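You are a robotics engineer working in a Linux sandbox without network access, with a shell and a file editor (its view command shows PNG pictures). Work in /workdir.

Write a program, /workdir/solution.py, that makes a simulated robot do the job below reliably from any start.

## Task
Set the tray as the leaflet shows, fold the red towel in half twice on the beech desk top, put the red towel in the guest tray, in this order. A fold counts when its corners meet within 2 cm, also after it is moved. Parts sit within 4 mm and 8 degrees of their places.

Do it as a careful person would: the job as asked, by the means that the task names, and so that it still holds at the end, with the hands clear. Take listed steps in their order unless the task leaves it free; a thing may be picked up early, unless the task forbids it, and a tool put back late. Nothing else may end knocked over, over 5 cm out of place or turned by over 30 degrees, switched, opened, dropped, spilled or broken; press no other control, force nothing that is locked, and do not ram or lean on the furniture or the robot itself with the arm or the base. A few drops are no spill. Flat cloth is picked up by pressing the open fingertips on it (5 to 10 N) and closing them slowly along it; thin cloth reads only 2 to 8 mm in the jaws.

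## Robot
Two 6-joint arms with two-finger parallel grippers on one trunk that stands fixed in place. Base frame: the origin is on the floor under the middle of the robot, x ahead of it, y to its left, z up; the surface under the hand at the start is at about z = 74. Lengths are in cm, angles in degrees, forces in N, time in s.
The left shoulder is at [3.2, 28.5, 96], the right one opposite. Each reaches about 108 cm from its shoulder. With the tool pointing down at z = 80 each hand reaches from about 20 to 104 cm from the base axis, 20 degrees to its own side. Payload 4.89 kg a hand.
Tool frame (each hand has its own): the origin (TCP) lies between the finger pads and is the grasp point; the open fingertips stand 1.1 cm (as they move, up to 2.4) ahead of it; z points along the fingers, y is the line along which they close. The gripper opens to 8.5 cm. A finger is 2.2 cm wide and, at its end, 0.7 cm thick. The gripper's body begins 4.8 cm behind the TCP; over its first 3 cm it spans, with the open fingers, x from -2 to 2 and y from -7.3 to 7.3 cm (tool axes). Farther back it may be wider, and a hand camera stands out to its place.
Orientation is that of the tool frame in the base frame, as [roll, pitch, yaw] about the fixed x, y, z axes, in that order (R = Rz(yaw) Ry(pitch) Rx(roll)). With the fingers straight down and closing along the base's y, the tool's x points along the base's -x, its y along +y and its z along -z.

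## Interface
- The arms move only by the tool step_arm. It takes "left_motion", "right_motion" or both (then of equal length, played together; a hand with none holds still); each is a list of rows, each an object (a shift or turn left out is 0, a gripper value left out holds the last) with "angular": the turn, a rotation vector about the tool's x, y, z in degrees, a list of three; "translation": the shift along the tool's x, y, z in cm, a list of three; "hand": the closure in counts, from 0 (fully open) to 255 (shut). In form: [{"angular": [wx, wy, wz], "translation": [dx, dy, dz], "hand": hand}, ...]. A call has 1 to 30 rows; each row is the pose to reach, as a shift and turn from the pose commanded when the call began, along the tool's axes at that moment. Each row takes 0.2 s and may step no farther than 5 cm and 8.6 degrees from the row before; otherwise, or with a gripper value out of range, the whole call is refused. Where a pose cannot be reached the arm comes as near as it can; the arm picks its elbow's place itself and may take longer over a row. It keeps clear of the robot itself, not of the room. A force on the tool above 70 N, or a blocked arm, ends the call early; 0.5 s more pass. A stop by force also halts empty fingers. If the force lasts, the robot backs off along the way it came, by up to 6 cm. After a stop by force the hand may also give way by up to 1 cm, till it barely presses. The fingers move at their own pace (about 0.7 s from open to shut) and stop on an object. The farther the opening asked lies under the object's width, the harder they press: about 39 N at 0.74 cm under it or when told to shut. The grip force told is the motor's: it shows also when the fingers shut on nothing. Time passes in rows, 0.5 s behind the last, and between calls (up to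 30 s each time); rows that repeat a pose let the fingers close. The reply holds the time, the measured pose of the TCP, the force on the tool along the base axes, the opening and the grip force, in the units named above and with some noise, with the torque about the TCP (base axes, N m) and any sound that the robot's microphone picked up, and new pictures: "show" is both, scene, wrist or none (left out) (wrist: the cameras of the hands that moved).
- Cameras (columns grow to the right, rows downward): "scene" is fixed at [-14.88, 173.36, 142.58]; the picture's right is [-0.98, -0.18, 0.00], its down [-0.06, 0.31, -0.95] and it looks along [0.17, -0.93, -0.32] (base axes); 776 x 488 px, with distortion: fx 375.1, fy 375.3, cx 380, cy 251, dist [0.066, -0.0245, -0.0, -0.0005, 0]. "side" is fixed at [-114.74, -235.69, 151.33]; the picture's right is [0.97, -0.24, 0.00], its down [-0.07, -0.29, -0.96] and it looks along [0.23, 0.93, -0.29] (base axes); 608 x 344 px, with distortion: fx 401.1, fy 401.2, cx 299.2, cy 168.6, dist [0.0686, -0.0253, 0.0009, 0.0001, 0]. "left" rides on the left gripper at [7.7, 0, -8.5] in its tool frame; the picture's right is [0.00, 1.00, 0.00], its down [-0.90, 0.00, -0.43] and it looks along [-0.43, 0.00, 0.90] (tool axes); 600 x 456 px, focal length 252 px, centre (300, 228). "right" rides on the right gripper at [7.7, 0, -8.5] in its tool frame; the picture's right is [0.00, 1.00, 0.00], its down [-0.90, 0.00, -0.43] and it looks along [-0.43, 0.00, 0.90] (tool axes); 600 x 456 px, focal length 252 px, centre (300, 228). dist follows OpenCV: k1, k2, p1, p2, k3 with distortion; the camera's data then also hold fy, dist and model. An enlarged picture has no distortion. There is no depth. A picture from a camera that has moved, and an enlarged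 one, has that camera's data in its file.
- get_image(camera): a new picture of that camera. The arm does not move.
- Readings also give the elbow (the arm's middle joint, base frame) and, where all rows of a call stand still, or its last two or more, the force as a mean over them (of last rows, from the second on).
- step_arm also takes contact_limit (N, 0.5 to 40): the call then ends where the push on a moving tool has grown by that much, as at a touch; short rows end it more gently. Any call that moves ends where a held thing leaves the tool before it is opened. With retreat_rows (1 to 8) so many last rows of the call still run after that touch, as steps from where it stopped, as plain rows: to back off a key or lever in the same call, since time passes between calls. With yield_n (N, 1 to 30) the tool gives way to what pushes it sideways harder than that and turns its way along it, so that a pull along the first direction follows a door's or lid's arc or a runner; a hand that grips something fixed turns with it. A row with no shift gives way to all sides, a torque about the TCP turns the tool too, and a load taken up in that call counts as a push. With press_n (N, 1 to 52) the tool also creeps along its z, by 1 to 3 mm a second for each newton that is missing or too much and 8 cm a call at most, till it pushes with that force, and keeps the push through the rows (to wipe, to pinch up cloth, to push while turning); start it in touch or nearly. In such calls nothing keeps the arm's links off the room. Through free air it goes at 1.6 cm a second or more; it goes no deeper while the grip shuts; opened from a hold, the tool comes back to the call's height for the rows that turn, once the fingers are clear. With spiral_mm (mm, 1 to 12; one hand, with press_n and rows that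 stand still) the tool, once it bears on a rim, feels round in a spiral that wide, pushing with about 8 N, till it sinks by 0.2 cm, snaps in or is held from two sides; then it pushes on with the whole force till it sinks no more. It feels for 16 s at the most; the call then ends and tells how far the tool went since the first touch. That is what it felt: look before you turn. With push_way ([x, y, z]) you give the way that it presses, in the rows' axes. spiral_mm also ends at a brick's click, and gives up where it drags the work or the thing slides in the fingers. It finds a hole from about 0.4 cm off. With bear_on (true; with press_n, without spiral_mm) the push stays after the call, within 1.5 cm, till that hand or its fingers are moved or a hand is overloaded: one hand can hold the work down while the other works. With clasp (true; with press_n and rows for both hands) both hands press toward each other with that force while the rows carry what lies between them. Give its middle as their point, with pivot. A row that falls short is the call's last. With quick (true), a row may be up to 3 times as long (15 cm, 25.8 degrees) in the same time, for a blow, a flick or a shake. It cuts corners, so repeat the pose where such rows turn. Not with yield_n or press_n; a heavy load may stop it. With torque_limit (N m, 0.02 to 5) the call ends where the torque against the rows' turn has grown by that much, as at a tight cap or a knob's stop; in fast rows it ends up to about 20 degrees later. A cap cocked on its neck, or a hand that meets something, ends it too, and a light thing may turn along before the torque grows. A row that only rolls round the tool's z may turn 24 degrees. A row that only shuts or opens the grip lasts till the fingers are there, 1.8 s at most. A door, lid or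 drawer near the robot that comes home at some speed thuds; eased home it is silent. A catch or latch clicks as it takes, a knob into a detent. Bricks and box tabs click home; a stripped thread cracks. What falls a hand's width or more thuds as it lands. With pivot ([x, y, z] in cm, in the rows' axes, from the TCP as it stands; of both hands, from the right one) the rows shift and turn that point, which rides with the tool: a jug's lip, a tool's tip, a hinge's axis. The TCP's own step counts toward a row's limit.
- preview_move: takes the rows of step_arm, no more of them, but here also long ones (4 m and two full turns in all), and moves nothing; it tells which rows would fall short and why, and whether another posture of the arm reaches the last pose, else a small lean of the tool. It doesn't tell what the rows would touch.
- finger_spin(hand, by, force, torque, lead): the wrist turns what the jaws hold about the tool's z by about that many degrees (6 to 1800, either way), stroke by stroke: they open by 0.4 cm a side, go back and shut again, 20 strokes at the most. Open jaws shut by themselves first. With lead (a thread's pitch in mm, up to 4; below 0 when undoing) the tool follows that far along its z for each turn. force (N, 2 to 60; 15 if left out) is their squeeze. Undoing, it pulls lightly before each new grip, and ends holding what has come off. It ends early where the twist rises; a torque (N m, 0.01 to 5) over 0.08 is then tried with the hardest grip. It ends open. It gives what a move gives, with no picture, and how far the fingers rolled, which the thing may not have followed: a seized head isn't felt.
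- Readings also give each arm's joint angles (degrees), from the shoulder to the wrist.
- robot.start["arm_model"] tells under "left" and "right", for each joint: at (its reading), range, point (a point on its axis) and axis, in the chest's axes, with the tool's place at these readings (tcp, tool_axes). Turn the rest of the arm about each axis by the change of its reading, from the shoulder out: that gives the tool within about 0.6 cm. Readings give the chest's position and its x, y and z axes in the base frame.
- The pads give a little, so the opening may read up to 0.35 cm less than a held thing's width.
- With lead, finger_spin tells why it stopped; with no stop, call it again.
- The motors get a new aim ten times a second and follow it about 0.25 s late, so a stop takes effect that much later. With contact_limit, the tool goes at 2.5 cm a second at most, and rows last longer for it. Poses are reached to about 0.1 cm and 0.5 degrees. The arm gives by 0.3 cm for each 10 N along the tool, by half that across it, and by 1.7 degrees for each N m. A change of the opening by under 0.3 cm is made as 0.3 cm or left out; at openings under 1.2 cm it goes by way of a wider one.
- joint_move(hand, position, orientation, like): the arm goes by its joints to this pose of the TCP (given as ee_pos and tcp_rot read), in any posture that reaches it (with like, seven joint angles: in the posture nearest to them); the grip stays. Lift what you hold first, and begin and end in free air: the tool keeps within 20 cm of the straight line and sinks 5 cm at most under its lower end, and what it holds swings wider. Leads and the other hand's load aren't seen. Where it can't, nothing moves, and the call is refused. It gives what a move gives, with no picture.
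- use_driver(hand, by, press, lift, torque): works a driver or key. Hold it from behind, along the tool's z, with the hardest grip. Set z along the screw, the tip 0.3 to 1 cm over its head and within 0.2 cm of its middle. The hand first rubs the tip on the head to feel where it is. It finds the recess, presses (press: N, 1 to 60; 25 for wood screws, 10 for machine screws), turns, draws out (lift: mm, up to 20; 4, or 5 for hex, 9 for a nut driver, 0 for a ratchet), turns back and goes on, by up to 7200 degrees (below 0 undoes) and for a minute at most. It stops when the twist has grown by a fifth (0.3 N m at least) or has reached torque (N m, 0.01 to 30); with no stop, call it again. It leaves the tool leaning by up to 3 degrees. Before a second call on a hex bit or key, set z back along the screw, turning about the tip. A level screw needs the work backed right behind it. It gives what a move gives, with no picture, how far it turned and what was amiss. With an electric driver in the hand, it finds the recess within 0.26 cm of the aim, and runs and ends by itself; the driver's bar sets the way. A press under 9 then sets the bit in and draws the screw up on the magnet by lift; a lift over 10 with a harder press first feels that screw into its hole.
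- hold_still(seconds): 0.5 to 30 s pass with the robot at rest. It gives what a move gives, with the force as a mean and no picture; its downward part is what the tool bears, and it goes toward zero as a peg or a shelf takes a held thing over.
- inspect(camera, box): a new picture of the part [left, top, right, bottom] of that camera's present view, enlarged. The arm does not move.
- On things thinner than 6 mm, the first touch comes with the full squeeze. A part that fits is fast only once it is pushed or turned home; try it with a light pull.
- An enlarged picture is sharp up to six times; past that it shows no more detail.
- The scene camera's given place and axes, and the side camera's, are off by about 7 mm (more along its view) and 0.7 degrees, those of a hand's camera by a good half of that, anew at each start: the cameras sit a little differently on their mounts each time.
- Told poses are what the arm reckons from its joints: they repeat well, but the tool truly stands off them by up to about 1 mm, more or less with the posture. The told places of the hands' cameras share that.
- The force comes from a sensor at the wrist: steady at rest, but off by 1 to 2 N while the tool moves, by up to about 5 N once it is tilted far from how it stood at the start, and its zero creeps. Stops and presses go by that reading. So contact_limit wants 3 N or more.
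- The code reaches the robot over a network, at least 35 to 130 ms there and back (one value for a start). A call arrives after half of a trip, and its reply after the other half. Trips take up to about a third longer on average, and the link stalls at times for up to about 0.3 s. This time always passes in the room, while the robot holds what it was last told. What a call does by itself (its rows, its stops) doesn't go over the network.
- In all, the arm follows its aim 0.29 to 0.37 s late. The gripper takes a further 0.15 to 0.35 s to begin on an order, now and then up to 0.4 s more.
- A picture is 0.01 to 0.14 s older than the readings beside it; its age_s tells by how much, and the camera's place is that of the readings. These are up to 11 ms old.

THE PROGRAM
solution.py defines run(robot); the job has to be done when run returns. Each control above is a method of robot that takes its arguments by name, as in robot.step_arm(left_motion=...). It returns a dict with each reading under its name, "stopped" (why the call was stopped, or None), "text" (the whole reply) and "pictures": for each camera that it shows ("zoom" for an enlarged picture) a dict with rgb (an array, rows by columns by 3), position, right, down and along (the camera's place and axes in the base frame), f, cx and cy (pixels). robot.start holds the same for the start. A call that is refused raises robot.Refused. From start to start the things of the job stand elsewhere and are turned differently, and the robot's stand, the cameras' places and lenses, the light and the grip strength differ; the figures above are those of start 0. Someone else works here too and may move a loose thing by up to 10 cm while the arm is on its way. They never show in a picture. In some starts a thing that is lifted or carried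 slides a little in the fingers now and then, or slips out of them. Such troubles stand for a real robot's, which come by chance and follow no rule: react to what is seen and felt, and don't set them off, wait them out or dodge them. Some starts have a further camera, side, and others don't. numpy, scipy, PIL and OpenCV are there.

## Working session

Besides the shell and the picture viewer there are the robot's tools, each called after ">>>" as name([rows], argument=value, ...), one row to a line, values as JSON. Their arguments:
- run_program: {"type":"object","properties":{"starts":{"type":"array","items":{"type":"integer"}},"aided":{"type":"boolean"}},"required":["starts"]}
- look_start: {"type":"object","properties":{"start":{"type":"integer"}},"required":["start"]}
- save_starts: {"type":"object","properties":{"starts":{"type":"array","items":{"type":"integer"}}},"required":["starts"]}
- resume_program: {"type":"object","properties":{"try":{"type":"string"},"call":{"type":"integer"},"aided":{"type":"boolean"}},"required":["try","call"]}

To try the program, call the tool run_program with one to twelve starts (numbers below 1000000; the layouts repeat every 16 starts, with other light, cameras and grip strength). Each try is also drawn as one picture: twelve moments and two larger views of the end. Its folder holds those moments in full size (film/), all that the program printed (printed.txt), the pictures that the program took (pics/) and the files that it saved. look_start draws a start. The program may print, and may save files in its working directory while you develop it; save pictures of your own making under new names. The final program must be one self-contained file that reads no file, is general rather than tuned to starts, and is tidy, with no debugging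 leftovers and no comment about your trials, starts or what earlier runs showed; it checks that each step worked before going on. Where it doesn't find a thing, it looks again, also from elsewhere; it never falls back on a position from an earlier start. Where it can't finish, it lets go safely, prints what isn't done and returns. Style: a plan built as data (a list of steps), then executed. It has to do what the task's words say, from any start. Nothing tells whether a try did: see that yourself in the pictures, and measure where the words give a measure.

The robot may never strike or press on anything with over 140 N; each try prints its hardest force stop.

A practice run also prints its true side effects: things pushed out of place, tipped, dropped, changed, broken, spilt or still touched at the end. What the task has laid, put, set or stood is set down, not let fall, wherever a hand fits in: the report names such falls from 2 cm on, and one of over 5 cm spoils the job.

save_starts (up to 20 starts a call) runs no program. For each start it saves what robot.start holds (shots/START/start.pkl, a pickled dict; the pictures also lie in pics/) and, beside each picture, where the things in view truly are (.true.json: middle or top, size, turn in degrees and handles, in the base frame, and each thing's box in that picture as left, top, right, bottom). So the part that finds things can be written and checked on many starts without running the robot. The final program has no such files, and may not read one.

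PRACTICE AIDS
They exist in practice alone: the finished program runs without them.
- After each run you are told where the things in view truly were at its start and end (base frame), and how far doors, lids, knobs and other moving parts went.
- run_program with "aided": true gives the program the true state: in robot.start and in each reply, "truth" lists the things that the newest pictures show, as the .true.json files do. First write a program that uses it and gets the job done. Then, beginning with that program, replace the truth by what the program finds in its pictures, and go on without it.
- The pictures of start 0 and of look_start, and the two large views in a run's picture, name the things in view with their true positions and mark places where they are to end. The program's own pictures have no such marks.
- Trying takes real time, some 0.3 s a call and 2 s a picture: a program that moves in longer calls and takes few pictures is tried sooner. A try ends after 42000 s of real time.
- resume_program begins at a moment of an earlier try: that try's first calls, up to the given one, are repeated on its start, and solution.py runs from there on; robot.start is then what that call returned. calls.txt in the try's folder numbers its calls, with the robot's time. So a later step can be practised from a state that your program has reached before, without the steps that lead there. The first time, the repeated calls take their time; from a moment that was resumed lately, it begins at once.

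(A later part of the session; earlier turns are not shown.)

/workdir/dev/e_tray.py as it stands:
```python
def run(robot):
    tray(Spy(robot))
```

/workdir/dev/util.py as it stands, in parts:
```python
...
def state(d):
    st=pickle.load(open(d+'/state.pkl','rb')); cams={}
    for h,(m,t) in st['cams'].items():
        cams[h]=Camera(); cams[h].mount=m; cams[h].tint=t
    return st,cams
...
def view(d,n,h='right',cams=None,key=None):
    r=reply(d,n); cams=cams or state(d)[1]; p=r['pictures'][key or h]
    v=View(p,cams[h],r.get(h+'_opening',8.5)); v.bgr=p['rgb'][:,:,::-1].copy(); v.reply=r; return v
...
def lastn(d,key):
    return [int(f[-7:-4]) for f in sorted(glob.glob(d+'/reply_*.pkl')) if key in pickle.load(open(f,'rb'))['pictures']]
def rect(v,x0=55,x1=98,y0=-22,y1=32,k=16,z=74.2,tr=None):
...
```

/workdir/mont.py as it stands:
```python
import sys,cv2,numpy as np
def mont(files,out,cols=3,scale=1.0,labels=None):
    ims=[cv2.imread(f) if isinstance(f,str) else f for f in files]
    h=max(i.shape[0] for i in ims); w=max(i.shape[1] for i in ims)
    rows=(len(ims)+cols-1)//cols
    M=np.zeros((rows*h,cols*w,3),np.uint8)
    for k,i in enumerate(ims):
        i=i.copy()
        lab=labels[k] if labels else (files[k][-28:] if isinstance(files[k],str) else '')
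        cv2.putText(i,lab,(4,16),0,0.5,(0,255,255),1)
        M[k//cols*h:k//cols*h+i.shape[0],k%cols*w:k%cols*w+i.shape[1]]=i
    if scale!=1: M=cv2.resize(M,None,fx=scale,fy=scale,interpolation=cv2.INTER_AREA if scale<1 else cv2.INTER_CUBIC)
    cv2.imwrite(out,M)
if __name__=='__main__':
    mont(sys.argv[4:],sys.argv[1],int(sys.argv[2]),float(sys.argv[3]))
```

```bash
cd /workdir && cat src/e_tray.py dev/common.py dev/debug.py
```

```text
# ---------------------------------------------------------------- setting the tray

@dataclass(frozen=True)
class Seat:
    """One step of the leaflet: a part, what it goes into, and how high it then stands in that."""

    part: Round
    base: Round
    rise: float
    yaw: float = 0.0


@dataclass
class Hold:
    """How a part sits in the right hand: its foot in the tool frame, and the pitch that stands it upright."""

    foot: np.ndarray
    pitch: float

    def pose(self, xy, z, yaw):
        pose = pose_at(xy, z, yaw, self.pitch * heading(yaw))
        pose[:3] -= axes_of(pose) @ self.foot
        return pose

    def state(self, pose):
        return np.append(pose[:3] + axes_of(pose) @ self.foot, pose[4:] - self.pitch * heading(pose[3]))


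OVER_PARTS = CUP.height + 1.6
BESIDE_SEAT = np.array([-1.5, 7.5, 0.0])


def grasp_pose(part, foot, yaw, pitch):
    return tip_pose(foot, foot[2] + part.tips, part.width, yaw, pitch * heading(yaw))


def choose_grasp(bench, seat):
    """A yaw that keeps the fingers clear of the other parts, and the least pitch that reaches both ends."""
    part, foot = seat.part, bench.places[seat.part]
    target = bench.places[seat.base] + seat.rise * UP

    def room(yaw):
        jaws, least = across(heading(yaw)), 2.0
        for other in PARTS:
            offset, top = bench.places[other][:2] - foot[:2], bench.places[other][2] + other.height - foot[2]
            for half_span, half_width, low in ((part.width / 2 + 2.5, 1.2, part.tips - 0.5), (6.3, 2.0, part.tips + 3.0)):
                if other is not part and top > low:
                    nearest = jaws * np.clip(offset @ jaws, -half_span, half_span)
                    least = min(least, gap(offset, nearest) - half_width - other.face[1])
        return least - 0.004 * abs(yaw - seat.yaw)

    for pitch in (0.0, 5.0, 10.0, 15.0, 20.0, 25.0):
        def reaches(place, yaw, lift):
            return bench.arms.spare_reach("right", shifted(grasp_pose(part, place, yaw, pitch), z=lift)) > 1.5

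        yaws = [yaw for yaw in np.arange(-90.0, 91.0, 10.0) if reaches(foot, yaw, OVER_PARTS - part.tips)]
        roomy = yaws and room(max(yaws, key=room)) > 0.3 - pitch / 25
        if roomy and reaches(target, seat.yaw, 7.0) and reaches(target + BESIDE_SEAT, 0.0, 7.0):
            return max(yaws, key=room), pitch
    raise Trouble(f"the {part.name} or its place is out of reach")


def sight(bench, shape, view, within):
    """The shape's foot as a close view shows it, at most so far from where it was; None if it is not there."""
    was = bench.places[shape]
    others = [place for other, place in bench.places.items() if other.colour == shape.colour and gap(place, was) > 4.0]
    guess, score = spot(shape, [view], was[2], near=was, within=within, taken=others)
    fits = [measure(shape, view, upright(foot), 0.7) for foot in ([was, guess] if score > 0.2 else [was])]
    state, share = max(fits, key=lambda fit: fit[1])
    note('   sight', shape.name, state[:3].round(2), 'was', was.round(2), 'share %.2f score %.2f' % (share, score))
    return state[:3] if share > 0.38 else None


def find_again(bench, part):
    """Look over the desk and the tray, from more than one side, for a part that is not where it was."""
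    others = [bench.places[other] for other in PARTS if other is not part and other.colour == part.colour]
    views = []
    for xy, yaw in (((78.0, -25.0), 0.0), ((74.0, -4.0), 20.0), ((70.0, -45.0), -20.0)):
        views.append(bench.view_from("right", xy, 32.0, yaw))
        foot, score = spot(part, views, bench.desk, taken=others)
        share = max(measure(part, view, upright(foot), 0.8)[1] for view in views)
        note('   find_again', part.name, foot.round(2), 'share %.2f score %.2f' % (share, score))
        if score > 0.3 and share > 0.45:
            bench.places[part] = foot
            return
    raise Trouble(f"the {part.name} is not to be found")


def check_hold(bench, part):
    if abs(bench.arms.opening("right") - part.width) > 0.6:
        raise Trouble(f"the {part.name} is not in the jaws")


def pick(bench, seat):
    """Take the part, and return how it is held."""
    arms, part = bench.arms, seat.part
    for _ in range(4):
        aim, (yaw, pitch) = bench.places[part], choose_grasp(bench, seat)
        above = shifted(grasp_pose(part, aim, yaw, pitch), z=OVER_PARTS - part.tips)
        transit = shifted(above, z=max(0.0, min(arms.pose("right")[2], bench.desk + 16.0) - above[2]))
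        bench.go("right", bench.within_reach("right", transit), above, opening=OPEN, show="wrist")
        foot = sight(bench, part, bench.shown("right"), 11.0)
        if foot is None:
            raise Trouble(f"the {part.name} is not where it was")
        bench.places[part] = foot
        if gap(foot, aim) < 1.0:
            break
    above = shifted(above, foot - aim)
    bench.go("right", above, opening=min(part.width + 3.0, OPEN))
    if arms.move({"right": [grasp_pose(part, foot, yaw, pitch)]}, contact_limit=6.0, show="wrist"):
        raise Trouble(f"the fingers met something on the way down to the {part.name}")
    state, share = measure(part, bench.shown("right"), upright(foot), 0.6)
    note('   between', (state[:3] - foot).round(2), 'share %.2f' % share)
    if share < 0.25:
        raise Trouble(f"the {part.name} is not between the fingers")
    if gap(state, foot) > 0.25:
        foot = bench.places[part] = state[:3]
        bench.go("right", grasp_pose(part, foot, yaw, pitch))
    arms.grip(["right"], part.width + 0.5, part.width - 0.8)
    check_hold(bench, part)
    pose = arms.measured("right")
    return Hold(axes_of(pose).T @ (foot - pose[:3]) * [1.0, 0.0, 1.0], pitch)


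def carry_height(bench, part, start, end):
    """The lowest height of the part's foot that clears the tray's rim and all parts near the way."""
    height, way = bench.desk + 3.2, end[:2] - start[:2]
    for other in PARTS:
        place = bench.places[other]
        nearest = start[:2] + way * np.clip((place[:2] - start[:2]) @ way / max(way @ way, 1e-6), 0.0, 1.0)
        distance = gap(place, nearest)
        if other is not part and distance < 10.5:
            height = max(height, place[2] + other.height + 1.3 - (0.0 if distance < 7.0 else part.tips))
    return height


def has_slid(bench, part, hold):
    """See in the newest picture whether the part has slid or swung in the fingers; if so, update the hold."""
    check_hold(bench, part)
    pose, view = bench.arms.measured("right"), bench.shown("right")
    ahead, expected = heading(pose[3]), hold.state(pose)
    ways = np.array([[*ahead, 0.0, 0.0, 0.0], [0.0, 0.0, 1.0, 0.0, 0.0], [*(0.26 * part.tips * ahead), 0.0, *(15.0 * ahead)]])
    state, share = measure(part, view, expected, 0.2)
    loose, loose_share = measure(part, view, expected, 1.2, ways)
    note('   held', part.name, (state - expected).round(2), '%.2f' % share, (loose - expected).round(2), '%.2f' % loose_share)
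    if loose_share > 1.3 * share + 0.05:
        state, share = loose, loose_share
    if share < 0.25 or np.linalg.norm((state - expected) * [1.0, 1.0, 0.6, 0.06, 0.06]) < 0.25:
        return False
    hold.foot = axes_of(pose).T @ (state[:3] - pose[:3]) * [1.0, 0.0, 1.0]
    hold.pitch = float((pose[4:] - state[3:]) @ ahead)
    return True


def sight_base(bench, seat, hold, height):
    """Hold the part beside its seat and see where that is.  The tray's other things move with it."""
    for lift in (0.0, 6.0, 12.0):
        was = bench.places[seat.base]
        pose = bench.within_reach("right", hold.pose(was + BESIDE_SEAT, height + lift, 0.0), 0.5)
        bench.go("right", pose, step=3.0, show="wrist")
        has_slid(bench, seat.part, hold)
        foot = sight(bench, seat.base, bench.shown("right"), 2.0 + lift)
        if foot is not None:
            for shape in RINGS + tuple(bench.seated):
                bench.places[shape] = bench.places[shape] + (foot - was)
            return
    raise Trouble(f"the {seat.base.name} is not where it was")


def place(bench, seat, hold):
    """Carry the held part over and let it down into its seat."""
    arms, part, start = bench.arms, seat.part, bench.places[seat.part]
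    rim = bench.places[seat.base][2] + seat.base.height
    height = carry_height(bench, part, start, bench.places[seat.base] + BESIDE_SEAT)
    bench.go("right", shifted(arms.pose("right"), z=height - start[2]), step=3.0)
    height = max(height, rim + 1.5)
    for attempt in range(3):
        sight_base(bench, seat, hold, height)
        target = bench.places[seat.base] + seat.rise * UP
        bench.go("right", *(hold.pose(target, z, seat.yaw) for z in (height, rim + 0.9)), step=2.5, show="wrist")
        if has_slid(bench, part, hold):
            bench.go("right", hold.pose(target, rim + 0.9, seat.yaw), step=2.5)
        seated = hold.pose(target, target[2], seat.yaw)
        if not (target[2] + 1.0 < rim and arms.move({"right": [shifted(seated, z=0.8)]}, contact_limit=4.0)):
            arms.move({"right": [shifted(seated, z=-0.8)]}, step=0.25, contact_limit=3.5)
        check_hold(bench, part)
        note('   seat error', (arms.pose("right") - seated).round(2))
        if arms.pose("right")[2] < seated[2] + 0.3:
            break
        if attempt == 2:
            arms.rest(["right"], press_n=6.0, spiral_mm=4.0)
        else:
            bench.go("right", hold.pose(target, height, seat.yaw), step=2.5)
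    bench.places[part] = hold.state(arms.pose("right"))[:3]
    release(bench, part)


def release(bench, part):
    bench.arms.grip(["right"], part.width + 0.4, part.width + 1.8)
    bench.go("right", shifted(bench.arms.pose("right"), z=part.height - part.tips + 2.5), step=2.5, show="wrist")


def put_back(bench, part, hold, foot):
    """Stand a held part on the desk again where it came from."""
    yaw, high = bench.arms.pose("right")[3], bench.desk + 12.0
    bench.go("right", bench.raised("right", 12.0 + hold.foot[2]), *(hold.pose(foot, z, yaw) for z in (high, foot[2] + 2.0)), step=3.0)
    bench.arms.move({"right": [hold.pose(foot, foot[2] - 1.0, yaw)]}, step=0.25, contact_limit=4.0)
    bench.places[part] = foot
    release(bench, part)


def is_seated(bench, seat, view):
    target = upright(bench.places[seat.base] + seat.rise * UP)
    state, share = measure(seat.part, view, target, 0.5)
    loose, loose_share = measure(seat.part, view, state, 0.2, np.diag([1.0, 1.0, 1.0, 10.0, 10.0])[2:])
    note('   seated?', seat.part.name, (state - target).round(2), '%.2f' % share, (loose - target).round(2), '%.2f' % loose_share)
    if share > 0.3:
        bench.places[seat.part] = state[:3]
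    return share > 0.4 and gap(state, target) < 0.35 and np.linalg.norm(loose[3:]) < 6.0


def set_part(bench, seat):
    """Seat one part, and see that it sits."""
    part = seat.part
    for _ in range(5):
        hold = None
        try:
            hold = pick(bench, seat)
            source = bench.places[part]
            place(bench, seat, hold)
            if is_seated(bench, seat, bench.shown("right")):
                bench.seated.append(part)
                return
        except Trouble as trouble:
            print("once more:", trouble)
            if hold and abs(bench.arms.opening("right") - part.width) < 0.6:
                put_back(bench, part, hold, source)
            else:
                bench.go("right", bench.raised("right", 17.0), opening=OPEN)
                find_again(bench, part)
    raise Trouble(f"the {part.name} could not be seated")
SEATS = (Seat(CUP, BIG_RING, 0.0), Seat(STRAINER, CUP, 3.2), Seat(LID, STRAINER, 4.3), Seat(POT, SMALL_RING, 0.0, -45.0))
def dump(bench):
    pickle.dump(dict(desk=bench.desk,places={s.name:p for s,p in bench.places.items()},cams={h:(c.mount,c.tint) for h,c in bench.cameras.items()},wood=bench.wood),open('state.pkl','wb'))
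def tray(robot):
    bench=Bench(robot)
    survey(bench); dump(bench)
    note('desk',bench.desk,{s.name:p.round(2).tolist() for s,p in bench.places.items()},[c.mount.round(2) for c in bench.cameras.values()])
    try:
        for seat in SEATS: set_part(bench,seat)
    except Trouble as t: print('FAILED',t)
    bench.go('right',bench.raised('right',17),bench.parked('right'),show='wrist')
    dump(bench); note('TRAY DONE')
    return bench
def resume(robot,d):
    bench=Bench.__new__(Bench); st=pickle.load(open(d+'/state.pkl','rb'))
    if 'arm_model' not in robot.start:
        s0=pickle.load(open('/workdir/shots/0/start.pkl','rb')); robot.start=dict(s0,**robot.start)
    bench.__init__(robot); bench.desk=st['desk']; bench.wood=st['wood']
    for h,(m,t) in st['cams'].items(): bench.cameras[h].mount=m; bench.cameras[h].tint=t
    bench.places={s:st['places'][s.name] for s in PARTS+RINGS}; bench.seated=list(PARTS); dump(bench)
    return bench
def corners(): return np.array(Spy.me.truth['red towel']['own_corners'])
def tmask(view,desk):
    g=plane(WORK_X,WORK_Y,desk); m=(sample(view.colour('towel'),view.project(g))>0.5)&view.sees(g)
    return ndimage.binary_fill_holes(ndimage.binary_closing(m,iterations=3))
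def inward(mask,c,r=4.5):
    g=plane(WORK_X,WORK_Y,0)[...,:2]; sel=mask&(np.linalg.norm(g-c[:2],axis=-1)<r)
    return unit(g[sel].mean(0)-c[:2]) if sel.any() else unit(g[mask].mean(0)-c[:2])
def xpinch(bench,spots,opening=4.5,press=7.0,show='wrist'):
    """spots: hand -> (xy,yaw)"""
    a=bench.arms; H=list(spots)
    bench.go_both({h:[bench.within_reach(h,tip_pose(xy,bench.desk+9,opening,yaw),0.3),tip_pose(xy,bench.desk+1.6,opening,yaw)] for h,(xy,yaw) in spots.items()},opening=opening,show=show)
    a.rest(H,5,press_n=press)
    a.grip(H,*np.arange(opening-0.8,1.19,-0.8),0.0,press_n=press)
    note('   pinched',[(a.opening(h),a.reply[h+'_grasp_force']) for h in H])
G=plane(WORK_X,WORK_Y,0)[...,:2]
def blob(m):
    l,n=ndimage.label(m); 
    return l==(1+np.argmax(ndimage.sum(m,l,range(1,n+1)))) if n else m
def tm(bench,v):
    m=tmask(v,bench.desk)
    for p in bench.places.values(): m&=np.linalg.norm(G-p[:2],axis=-1)>9
    return blob(m)
def pinch2(bench,spots,opening=4.5,press=7.0,show='wrist'):
    a=bench.arms; H=list(spots); D=bench.desk
    bench.go_both({h:[a.reaching(h,xy,D+z,yaw,opening) for z in (9,1.0)] for h,(xy,yaw) in spots.items()},opening=opening,show=show)
    a.rest(H,5,press_n=press)
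    a.grip(H,*np.linspace(opening,1.3,int((opening-1.3)/0.8+1.5))[1:],0.0,press_n=press)
    note('   pinched',[(a.opening(h),a.reply[h+'_grasp_force']) for h in H])
    bench.go_both({h:[shifted(a.pose(h),z=3)] for h in H},step=2,show=show)
    return all(a.opening(h)>0.08 for h in H)
def tips(a,h):
    p=a.pose(h); return p[:3]+tip_length(a.opening(h))*axes_of(p)[:,2]
def letgo(bench,H,w=4.5):
    a=bench.arms; a.grip(H,w/2,w)
    bench.go_both({h:[bench.within_reach(h,shifted(a.pose(h),z=9))] for h in H},step=3)
def topview(bench,c,zoom=True):
    a=bench.arms
    bench.go_both({'left':[bench.raised('left',14),bench.within_reach('left',pose_at((c[0],c[1]+6),bench.desk+38))],'right':[bench.raised('right',14),bench.within_reach('right',pose_at((c[0],c[1]-24),bench.desk+38))]},opening=OPEN,show='wrist')
    v=bench.shown('left')
    if zoom:
        px=v.project(np.array([*c,bench.desk])); bench.robot.inspect(camera='left',box=[int(px[0]-160),max(0,int(px[1]-122)),int(px[0]+160),max(0,int(px[1]-122))+244])
    return v
def fit_yaw(y,lim=135):
    y=wrap(y); return y if abs(y)<=lim else wrap(y+180)
def stretch(bench,far):
    a=bench.arms; l,r=tips(a,'left'),tips(a,'right'); u=unit((l-r)[:2]); more=(far-gap(l,r))/2
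    a.move({'left':[shifted(a.pose('left'),u*more)],'right':[shifted(a.pose('right'),-u*more)]},step=0.5,contact_limit=3.0,show='both')
    w=gap(tips(a,'left'),tips(a,'right')); note('   stretched to',w,a.force('left'),a.force('right')); return w
def pair(bench,way,w,yaws,**k):
    a=bench.arms
    bench.go_both({h:[a.reaching(h,(x,y+SIDE[h]*w/2),bench.desk+z,yaws[h]) for x,y,z in way] for h in HANDS},**k)
def rview(bench,c,h='right',H=30):
    v=bench.view_from(h,(c[0],c[1]),H); px=v.project(np.array([*c[:2],bench.desk]))
    t=max(0,int(px[1]-99)); bench.robot.inspect(camera=h,box=[int(px[0]-130),t,int(px[0]+130),t+198]); return v
import time, pickle, os
def truth(r):
    t=r.get('truth') or []
    if isinstance(t,dict): t=t.get('things',t)
    return {(x['name']+('_top' if 'top' in x else '')):x for x in t}
class Spy:
    """Logs every call to log.txt and keeps every reply that has pictures."""
    def __init__(s,robot):
        s.robot=robot; s.start=robot.start; s.Refused=robot.Refused; s.n=0; s.t0=time.time(); s.f=open('log.txt','a'); s.truth=truth(robot.start)
        Spy.me=s
    def note(s,*a):
        print(*a,file=s.f,flush=True)
    def __getattr__(s,name):
        def call(**k):
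            r=getattr(s.robot,name)(**k); s.n+=1
            line='#%d %.0fs %s'%(s.n,time.time()-s.t0,name)
            if 't' in r: line+=' t=%.1f'%r['t']
            for h in HANDS:
                if h+'_motion' in k and h+'_ee_pos' in r:
                    line+=' | %s%d %s %s F%s o%.2f'%(h[0],len(k[h+'_motion']),r[h+'_ee_pos'],r[h+'_tcp_rot'],r[h+'_force'],r[h+'_opening'])
            line+=' '+' '.join('%s=%s'%(a,b) for a,b in k.items() if 'motion' not in a)
            if r.get('stopped'): line+=' STOP '+r['stopped'][:70]
            extra=[l for l in r['text'].split('\n') if not l.startswith(('t:','left_','right_','chest','left joints','right joints','stopped')) and ' times; ' not in l and l.strip()]
            if extra: line+=' TEXT '+' / '.join(extra)[:300]
            s.note(line)
            if r.get('pictures'):
                pickle.dump(r,open('reply_%03d.pkl'%s.n,'wb'))
                T=truth(r); s.truth.update(T)
                t=T.get('red towel')
                if t and (t['own_corners']!=getattr(s,'was',None)):
                    s.was=t['own_corners']; s.note('      towel',t['own_corners'],t['lies_open'],t['top_z'])
            return r
        return call
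def note(*a): Spy.me.note(*a)
```

```bash
cd /workdir && cat dev/e_t2.py dev/e_f1.py dev/util.py dev/zooms.py
```

```text
def run(robot):
    robot=Spy(robot); bench=tray(robot); a=bench.arms; D=bench.desk
    X=bench.places[BIG_RING][0]-17; Y=4.0
    v=bench.view_from('left',(74,27),40)
    m=tm(bench,v); mid=G[m].mean(0)
    for att in range(3):
        C=corners(); d=inward(m,C[2],6)
        yaw=fit_yaw(bearing(d)); end=-90 if abs(wrap(yaw-bearing(d)))<1 else 90
        if pinch2(bench,{'left':(C[2][:2]+(3+att)*d,yaw)},6.0): break
    p=a.pose('left')
    bench.go('left',a.reaching('left',mid,D+28,yaw),a.reaching('left',(X-2,10),D+45,end),a.reaching('left',(X-2,Y-26),D+45,end),step=3.5,show='both')
    bench.go('left',a.reaching('left',(X,Y+21),D+2.5,end),step=3,show='wrist')
    v=bench.view_from('right',(X,Y-12),36,0)
    robot.inspect(camera='right',box=[210,30,560,296])
    m=tm(bench,v); P=G[m]; tail=P[np.argmax(np.linalg.norm(P-tips(a,'left')[:2],axis=1))]
    note('   tail',tail,'length',gap(tail,tips(a,'left')))
    d=inward(m,tail,6)
    for att in range(3):
        if pinch2(bench,{'right':(tail+(3+att)*d,fit_yaw(bearing(d)))},6.0): break
    w=gap(tips(a,'left'),tips(a,'right'))-1; yaws={'left':end,'right':90}
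    pair(bench,[(X,Y,12),(X-12,Y,25)],w,yaws,step=3,show='wrist')
    w=stretch(bench,44)-0.8
    pair(bench,[(X-16,Y,24),(X+10,Y,1.2)],w,yaws,step=2.5,show='wrist')
    letgo(bench,HANDS)
    v=topview(bench,(X,Y)); m=tm(bench,v); C=corners()
    # long edges: 2-3 and 4-1
    best=max(((1,2),(3,0)),key=lambda e:abs(C[e[0]][1]-C[e[1]][1]))
    l,r=sorted(best,key=lambda i:-C[i][1])
    spots={};offs={}
    for h,i in (('left',l),('right',r)):
        d=inward(m,C[i]); yaw=min((wrap(bearing(d)+s) for s in (90,-90)),key=abs); spots[h]=(C[i][:2]+2.3*d,yaw); offs[h]=wrap(bearing(d)-yaw)
    if not pinch2(bench,spots): note('MISSED')
    yaws={h:min((wrap(b*-SIDE[h]-offs[h]) for b in (45,135)),key=lambda y:abs(y-spots[h][1])) for h in HANDS}
    yaws={h:spots[h][1] for h in HANDS}
    w=min(gap(tips(a,'left'),tips(a,'right')),30)
    pair(bench,[(X,Y,12),(X-12,Y,28)],w,yaws,step=3,show='wrist')
    w=stretch(bench,38)-0.8
    pair(bench,[(X-17,Y,28),(X+12,Y,1.0)],w,yaws,step=2.5,show='wrist')
    letgo(bench,HANDS)
    topview(bench,(X,Y))
def run(robot):
    robot=Spy(robot); bench=resume(robot,'/workdir/runs/008_start18'); a=bench.arms; D=bench.desk
    X=75; Y=4
    spots={'left':((79.3,23.0),-93),'right':((77.7,-13.0),87)}
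    pinch2(bench,spots,4.0)
    yaws={'left':-90,'right':90}; w=36
    pair(bench,[(78.5,5,16)],w,yaws,step=2,show='both')
    w=stretch(bench,40)-0.5
    pair(bench,[(82,5,15),(70,5,4),(66,5,0.6)],w,yaws,step=2,show='wrist')
    letgo(bench,HANDS,4.0)
    v=topview(bench,(X,Y)); m=tm(bench,v); C=corners(); mid=G[m].mean(0); mid[1]=C[:,1].mean(); note('mid',mid)
    bench.go('left',bench.parked('left'))
    pinch2(bench,{'right':(mid,0)},4.0)
    bench.go('right',a.reaching('right',mid,D+21,0),step=2,show='both')
    bench.go('right',a.reaching('right',mid+(0,4),D+20.5,0),a.reaching('right',mid+(0,-14),D+4,0),a.reaching('right',mid+(0,-19),D+0.8,0),step=2,show='wrist')
    letgo(bench,['right'],4.0)
    v=rview(bench,mid+(0,-10))
    m=tm(bench,v); P=G[m]; c=np.array([P[:,0].mean(),np.percentile(P[:,1],1)])
    pinch2(bench,{'right':(c+(0,2.0),0)},5.0)
    T=bench.places[BIG_RING][:2]+(-18.1,4.5)
    bench.go('right',a.reaching('right',c+(0,8),D+22,0),a.reaching('right',c+(0,-5),D+24,-40),a.reaching('right',T+(14,0),D+23,-90),step=2.5,show='both')
    bench.go('right',a.reaching('right',T+(-4,0),D+5,-90),a.reaching('right',T+(-8,0),D+1.4,-90),step=2,show='wrist')
    letgo(bench,['right'],3.0)
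    rview(bench,T)
import sys; sys.path[:0]=['/workdir/dev','/workdir']
from lib import *
import glob,pickle,time,os,re
from mont import mont
np.set_printoptions(precision=2,suppress=True,linewidth=200)
def truth(r): return {(x['name']+('_top' if 'top' in x else '')):x for x in (r.get('truth') or [])}
def state(d):
    st=pickle.load(open(d+'/state.pkl','rb')); cams={}
    for h,(m,t) in st['cams'].items():
        cams[h]=Camera(); cams[h].mount=m; cams[h].tint=t
    return st,cams
def reply(d,n): return pickle.load(open(d+'/reply_%03d.pkl'%n,'rb'))
def view(d,n,h='right',cams=None,key=None):
    r=reply(d,n); cams=cams or state(d)[1]; p=r['pictures'][key or h]
    v=View(p,cams[h],r.get(h+'_opening',8.5)); v.bgr=p['rgb'][:,:,::-1].copy(); v.reply=r; return v
def dots(im,px,col=(0,255,0),k=1,r=1):
    for p in np.reshape(px,(-1,2)): cv2.circle(im,tuple(((p+.5)*k).astype(int).tolist()),r,col,-1)
def lastn(d,key):
    return [int(f[-7:-4]) for f in sorted(glob.glob(d+'/reply_*.pkl')) if key in pickle.load(open(f,'rb'))['pictures']]
def rect(v,x0=55,x1=98,y0=-22,y1=32,k=16,z=74.2,tr=None):
    g=plane(np.arange(x1,x0,-1/k),np.arange(y1,y0,-1/k),z); im=sample(v.bgr,v.project(g))
    for x in range(60,x1,5): cv2.putText(im,str(x),(0,int((x1-x)*k)+4),0,0.35,(255,255,255),1)
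    for y in range(-50,y1,5): cv2.putText(im,'|%d'%y,(int((y1-y)*k)-1,im.shape[0]-3),0,0.35,(255,255,255),1)
    t=truth(v.reply).get('red towel')
    if t:
        for i,c in enumerate(t['own_corners']):
            p=(int((y1-c[1])*k),int((x1-c[0])*k)); cv2.circle(im,p,3,(0,255,0),-1); cv2.putText(im,str(i+1),(p[0]+4,p[1]-4-8*(i%2)),0,0.4,(0,255,0),1)
    return im
from util import *
ims=[];lab=[];ds=sorted(glob.glob(f'/workdir/runs/{sys.argv[1]}_start*'),key=lambda d:int(d.split('start')[-1])); rows=[]
for d in ds: rows.append([(f,d.split('start')[-1]+' '+f[-12:-9]) for f in sorted(glob.glob(d+'/pics/*_zoom.png'))])
n=max(map(len,rows))
for r in rows:
    for k in range(n):
        ims.append(r[k][0] if k<len(r) else np.zeros((10,10,3),np.uint8)); lab.append(r[k][1] if k<len(r) else '')
if len(sys.argv)>3:
    idx=np.arange(len(ims)).reshape(-1,n).T.ravel(); ims=[ims[i] for i in idx]; lab=[lab[i] for i in idx]; n=len(rows)
mont(ims,'/workdir/view/a.png',n,float(sys.argv[2]),lab)
```

```bash
cd /workdir && cat mont.py && cd dev && python zooms.py 008 0.62 T && python -c "
import cv2; print(cv2.imread('/workdir/view/a.png').shape)"; cat /workdir/shots/0/pics/000_left.true.json | head -80
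```

```text
import sys,cv2,numpy as np
def mont(files,out,cols=3,scale=1.0,labels=None):
    ims=[cv2.imread(f) if isinstance(f,str) else f for f in files]
    h=max(i.shape[0] for i in ims); w=max(i.shape[1] for i in ims)
    rows=(len(ims)+cols-1)//cols
    M=np.zeros((rows*h,cols*w,3),np.uint8)
    for k,i in enumerate(ims):
        i=i.copy()
        lab=labels[k] if labels else (files[k][-28:] if isinstance(files[k],str) else '')
        cv2.putText(i,lab,(4,16),0,0.5,(0,255,255),1)
        M[k//cols*h:k//cols*h+i.shape[0],k%cols*w:k%cols*w+i.shape[1]]=i
    if scale!=1: M=cv2.resize(M,None,fx=scale,fy=scale,interpolation=cv2.INTER_AREA if scale<1 else cv2.INTER_CUBIC)
    cv2.imwrite(out,M)
if __name__=='__main__':
    mont(sys.argv[4:],sys.argv[1],int(sys.argv[2]),float(sys.argv[3]))
(848, 2232, 3)
{"time_s": 0.0, "things": [{"name": "clay cup", "centre": [91.3, -10.9, 77.6], "size": [5.8, 5.8, 7.2], "yaw": -79.0, "tilt": 0, "foot_top_z": [74.0, 81.2]}, {"name": "tea strainer", "centre": [79.3, -21.7, 76.4], "size": [5.8, 5.8, 4.9], "yaw": -9.0, "tilt": 0, "foot_top_z": [74.0, 78.9], "box": [58, 289, 105, 326]}, {"name": "clay lid", "centre": [60.8, -13.8, 75.5], "size": [5.8, 5.8, 3.0], "yaw": -113.0, "tilt": 0, "foot_top_z": [74.0, 77.0], "box": [81, 196, 120, 229]}, {"name": "sugar pot", "centre": [68.9, -14.8, 76.8], "size": [4.4, 4.4, 5.6], "yaw": -89.0, "tilt": 0, "foot_top_z": [74.0, 79.6], "box": [84, 244, 123, 274]}, {"name": "red towel", "centre": [72.8, 24.9, 75.5], "corners": [[70.5, 12.8, 74.3], [89.0, 34.1, 74.1], [71.0, 42.4, 74.1], [62.6, 21.3, 74.1]], "top_z": 81.7, "own_corners": [[66.2, 23.9, 74.1], [69.5, 15.1, 74.1], [86.0, 35.8, 74.1], [71.0, 42.4, 74.1]], "lies_open": 0.42, "box": [265, 221, 423, 336]}, {"name": "beech desk top", "top": [87.8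, -6.0, 74.0], "size": [119.0, 61.0], "yaw": -90.0}, {"name": "guest tray", "top": [74.0, -40.5, 74.5], "size": [19.8, 24.4], "yaw": -90.0}, {"name": "guest tray", "centre": [79.6, -40.5, 75.0], "size": [21.0, 37.0, 2.0], "yaw": -90.0, "tilt": 0, "foot_top_z": [74.0, 76.0], "box": [0, 213, 81, 368]}]}
```

View /workdir/view/a.png

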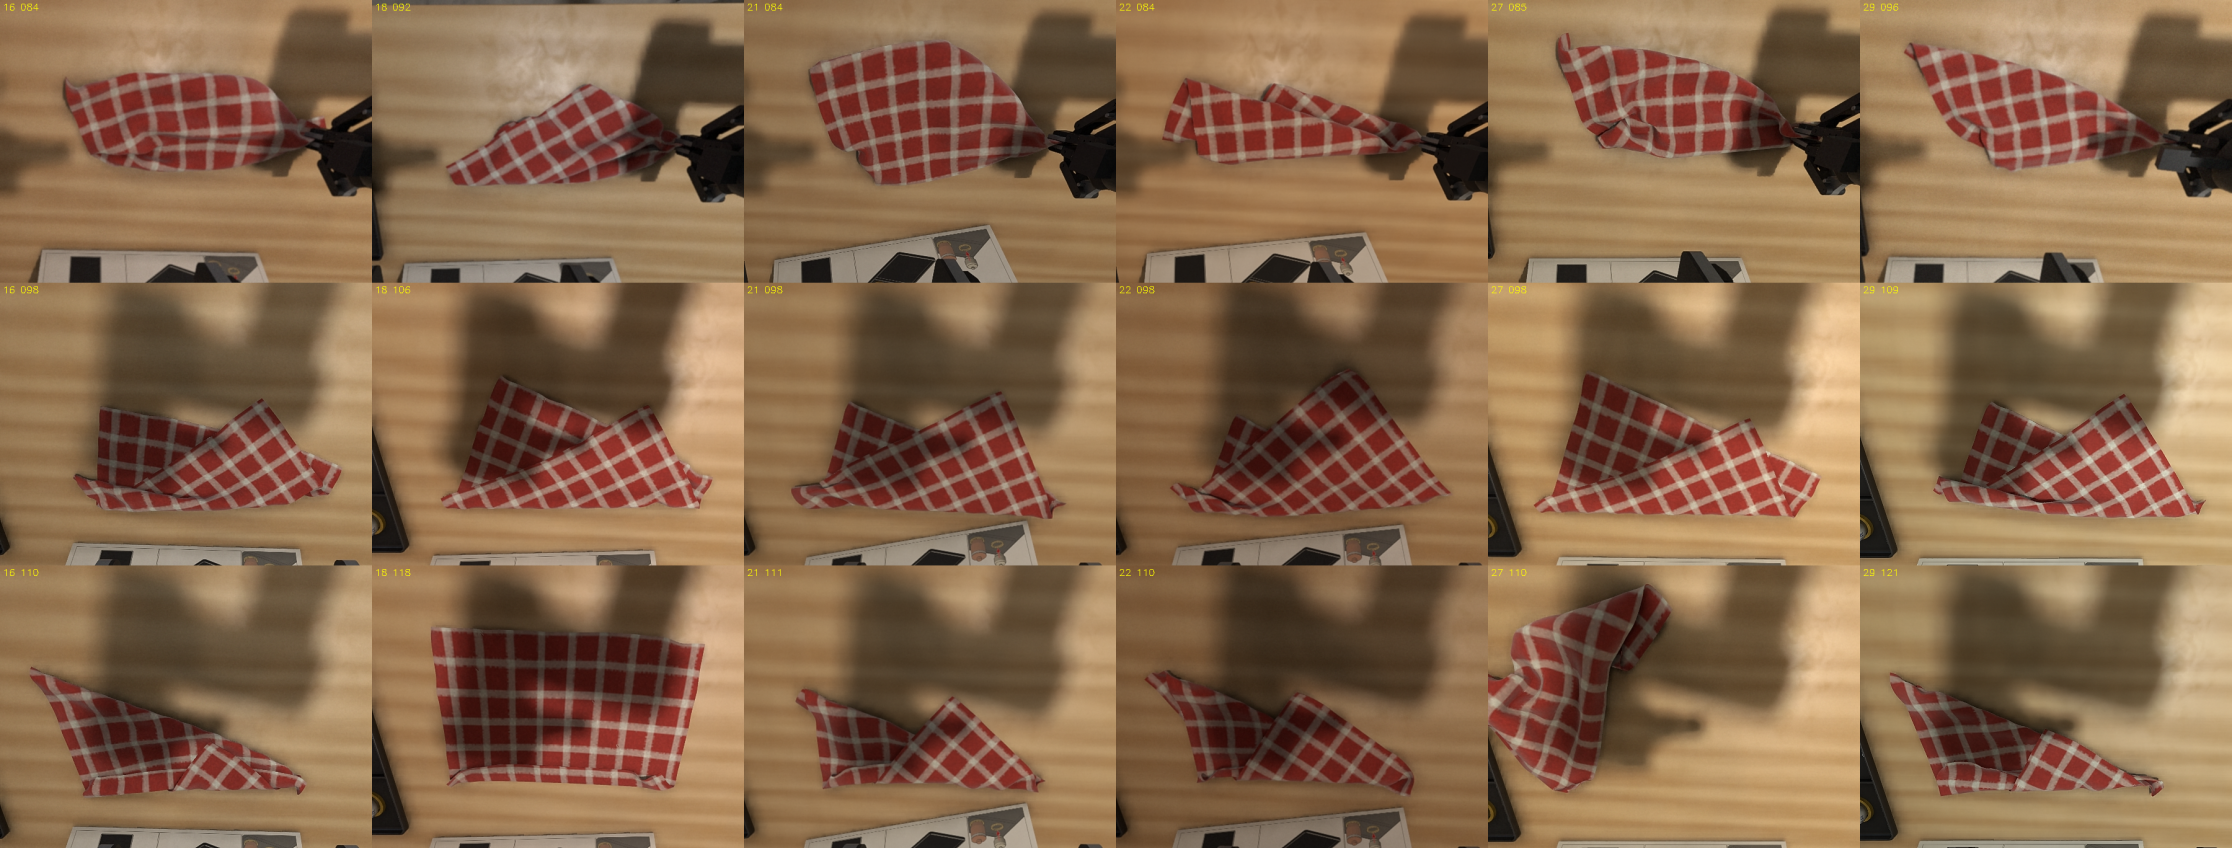

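```bash
cd /workdir/dev && cut -c1-230 ../runs/009_start18/log.txt | grep -v "^#.*inspect" | head -70; cat > t11.py <<'E'
from util import *
d='/workdir/runs/009_start18'
ims=[rect(view('/workdir/runs/008_start18',lastn('/workdir/runs/008_start18','zoom')[-1],'left',key='zoom'),k=14)]
st,cams=state(d)
for n,h,y in zip(lastn(d,'zoom'),('left','right','right'),(0,-10,-35)):
    ims.append(rect(view(d,n,h,key='zoom'),y0=-22+y,y1=32+y,k=14))
mont(ims,'/workdir/view/a.png',2,1.0)
E
python t11.py
```

```text
#1 12s step_arm t=250.2 | l16 [79.18, 22.99, 77.29] [-179.9, 0.1, 87.3] F[-0.7, -0.3, 0.1] o4.01 | r16 [77.69, -13.09, 77.27] [-179.8, -0.3, -92.8] F[0.2, 0.0, 0.2] o4.01 show=wrist
      towel [[87.2, -14.8, 77.0], [64.2, -13.3, 74.1], [66.4, 25.3, 74.1], [86.2, 20.9, 74.2]] 0.85 77.0
#2 24s step_arm t=252.0 | l5 [79.22, 22.96, 76.25] [-179.9, 0.1, 87.3] F[-1.5, -0.1, 7.0] o4.03 | r5 [77.72, -13.1, 76.44] [-179.8, -0.1, -92.8] F[-0.3, 0.9, 9.6] o4.03 press_n=7.0
#3 99s step_arm t=259.2 | l4 [79.23, 22.97, 76.42] [179.7, 0.0, 87.3] F[0.9, -1.1, 6.8] o0.41 | r4 [77.7, -13.11, 76.61] [-179.5, -0.2, -92.8] F[2.0, 0.8, 7.1] o0.24 press_n=7.0
   pinched [(0.41, 4.5), (0.24, 28.2)]
#4 123s step_arm t=261.2 | l3 [79.16, 22.97, 78.94] [179.9, 0.0, 87.3] F[0.0, -0.3, -0.4] o0.24 | r3 [77.67, -13.11, 79.22] [-179.7, -0.2, -92.8] F[0.1, -0.3, -0.3] o0.24 show=wrist
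      towel [[83.5, -14.9, 76.3], [66.1, -13.5, 74.1], [68.2, 25.4, 74.1], [83.9, 21.2, 74.3]] 0.73 78.2
#5 150s step_arm t=263.6 | l8 [78.56, 23.04, 92.18] [-179.7, 0.0, 89.8] F[-0.8, -0.7, -0.4] o0.24 | r8 [78.56, -13.02, 92.19] [179.5, 0.0, -90.2] F[0.2, 0.3, -0.3] o0.24 show=both
      towel [[79.2, -14.8, 77.9], [77.5, -13.9, 77.6], [77.8, 25.0, 78.5], [80.6, 23.2, 78.8]] 0.13 91.5
#6 166s step_arm t=264.9 | l4 [78.56, 23.58, 92.17] [-179.7, 0.1, 89.8] F[-0.9, -2.5, -0.4] o0.24 | r4 [78.59, -13.57, 92.13] [179.5, 0.1, -90.2] F[0.4, 2.2, -0.5] o0.24 contact_limit=3.0 show=both STOP stopped in row 4 (left hand
      towel [[79.3, -14.8, 77.9], [78.3, -13.7, 77.6], [78.2, 24.9, 78.6], [80.3, 23.1, 78.8]] 0.1 91.4
   stretched to 37.14143714001566 [-0.9 -2.5 -0.4] [ 0.4  2.2 -0.5]
#7 212s step_arm t=268.7 | l14 [66.01, 23.4, 77.07] [179.8, -0.3, 90.3] F[-0.3, -0.4, 1.5] o0.24 | r14 [65.99, -13.39, 77.16] [-180.0, -0.1, -89.7] F[0.7, 0.0, 0.2] o0.24 show=wrist
      towel [[77.9, -14.4, 74.2], [77.6, -13.7, 74.1], [77.1, 24.9, 74.3], [77.1, 22.9, 76.4]] 0.46 76.4
#8 233s step_arm t=270.5 | l2 [66.01, 23.41, 77.06] [-180.0, 0.2, 90.3] F[0.0, -0.2, 0.5] o4.03 | r2 [65.98, -13.4, 77.13] [-180.0, -0.1, -89.7] F[0.5, 0.1, 0.0] o4.03 
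#9 242s step_arm t=272.2 | l5 [65.98, 23.37, 86.02] [-180.0, 0.2, 90.3] F[-0.5, -0.6, -0.8] o4.03 | r5 [66.05, -13.41, 86.12] [-180.0, -0.1, -89.7] F[0.6, -0.3, -0.5] o4.03 
#10 253s step_arm t=275.8 | l14 [75.0, 9.98, 111.99] [-180.0, -0.1, 180.0] F[-0.9, 0.2, -0.7] o8.52 | r14 [74.93, -20.1, 112.06] [179.8, 0.2, 179.9] F[0.7, -0.2, -0.2] o8.52 show=wrist
      towel [[77.9, -14.4, 74.1], [77.7, -13.6, 74.1], [77.3, 24.7, 74.4], [76.6, 22.3, 76.9]] 0.51 76.9
mid [70.77753656  4.75      ]
#12 261s step_arm t=278.6 | l9 [62.05, 41.99, 102.03] [-179.8, 0.0, 179.9] F[-0.7, -0.4, 0.1] o8.52 
#13 272s step_arm t=281.6 | r11 [70.78, 4.71, 77.29] [-180.0, -0.1, -180.0] F[0.1, -0.4, 0.1] o3.96 show=wrist
#14 288s step_arm t=283.3 | r5 [70.78, 4.7, 76.46] [179.9, 0.1, -180.0] F[-0.2, 0.2, 9.5] o4.01 press_n=7.0
#15 320s step_arm t=285.9 | r4 [70.83, 4.7, 76.68] [179.9, 0.1, -180.0] F[0.2, 0.4, 7.3] o0.72 press_n=7.0
   pinched [(0.72, 25.8)]
#16 341s step_arm t=287.3 | r3 [70.73, 4.67, 79.31] [-180.0, -0.2, 179.9] F[0.3, -0.3, 0.1] o0.72 show=wrist
      towel [[78.5, -12.5, 74.1], [78.1, -12.1, 74.1], [78.3, 22.3, 74.4], [77.2, 19.7, 77.0]] 0.45 79.4
#17 374s step_arm t=290.1 | r10 [70.75, 4.81, 97.24] [-180.0, -0.2, 179.9] F[0.5, -0.4, -0.5] o0.72 show=both
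      towel [[77.5, 1.5, 77.3], [76.5, 4.3, 76.6], [77.6, 5.8, 76.4], [77.7, 7.8, 78.8]] 0.08 96.7
#18 423s step_arm t=294.6 | r19 [70.81, -14.31, 77.11] [-179.8, 0.3, 179.9] F[0.1, 0.2, 1.0] o0.24 show=wrist
      towel [[77.9, -1.5, 74.1], [76.0, 2.7, 74.1], [77.1, 4.8, 74.4], [77.4, 2.7, 75.5]] 0.25 76.5
#19 442s step_arm t=296.4 | r2 [70.79, -14.31, 77.12] [-179.8, 0.3, 179.9] F[0.0, 0.0, 0.6] o4.03 
#20 452s step_arm t=298.2 | r5 [70.75, -14.29, 86.1] [-179.8, 0.3, 179.9] F[0.1, -0.2, -0.1] o4.03 
#21 456s step_arm t=300.2 | r6 [70.8, -5.25, 103.96] [-180.0, 0.0, 179.9] F[0.2, -0.5, 0.0] o8.47 show=wrist
      towel [[77.9, -1.2, 74.1], [76.0, 3.0, 74.1], [77.1, 5.1, 74.4], [77.5, 3.2, 75.0]] 0.26 76.2
#23 467s step_arm t=302.7 | r8 [71.31, -13.24, 77.14] [179.9, 0.0, 179.9] F[0.0, 0.0, 0.6] o4.99 show=wrist
#24 483s step_arm t=304.5 | r5 [71.35, -13.21, 76.39] [179.5, 0.1, 180.0] F[-1.3, 0.3, 7.2] o5.04 press_n=7.0
#25 590s step_arm t=312.5 | r6 [71.36, -13.34, 76.87] [-179.9, -0.1, -179.9] F[0.2, -2.1, 7.3] o0.79 press_n=7.0
   pinched [(0.79, 11.8)]
#26 616s step_arm t=314.5 | r3 [71.27, -13.23, 79.61] [-179.9, -0.1, -179.9] F[0.1, 0.0, -0.1] o0.31 show=wrist
      towel [[78.1, -1.4, 74.1], [75.9, 2.1, 74.1], [76.8, 3.9, 74.6], [77.6, 0.3, 75.4]] 0.23 79.7
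#27 699s step_arm t=320.1 | r24 [87.89, -35.59, 99.23] [179.7, 0.0, 89.9] F[0.4, 0.1, 0.0] o0.31 show=both
      towel [[85.3, -41.2, 78.9], [86.5, -41.4, 78.9], [88.6, -40.5, 78.5], [88.9, -41.4, 82.0]] 0.06 99.3
#28 765s step_arm t=324.3 | r17 [65.99, -35.61, 77.84] [-180.0, -0.2, 90.1] F[1.3, 0.1, 2.6] o0.31 show=wrist
      towel [[82.1, -41.7, 74.6], [83.1, -41.2, 74.6], [83.9, -40.2, 75.3], [80.1, -41.2, 76.4]] 0.23 79.3
#29 791s step_arm t=326.1 | r2 [65.94, -35.62, 77.72] [-180.0, -0.2, 90.1] F[0.5, -0.2, 0.4] o3.05 
#30 805s step_arm t=327.8 | r5 [65.91, -35.58, 86.75] [179.9, -0.2, 90.1] F[0.6, 0.3, 0.0] o3.05 
#31 814s step_arm t=331.4 | r14 [73.95, -35.65, 103.96] [179.9, 0.0, 179.9] F[0.0, 0.0, 0.1] o8.52 show=wrist
      towel [[82.2, -41.7, 74.6], [83.1, -41.3, 74.6], [83.8, -40.1, 75.3], [80.4, -41.4, 75.2]] 0.24 78.3
```

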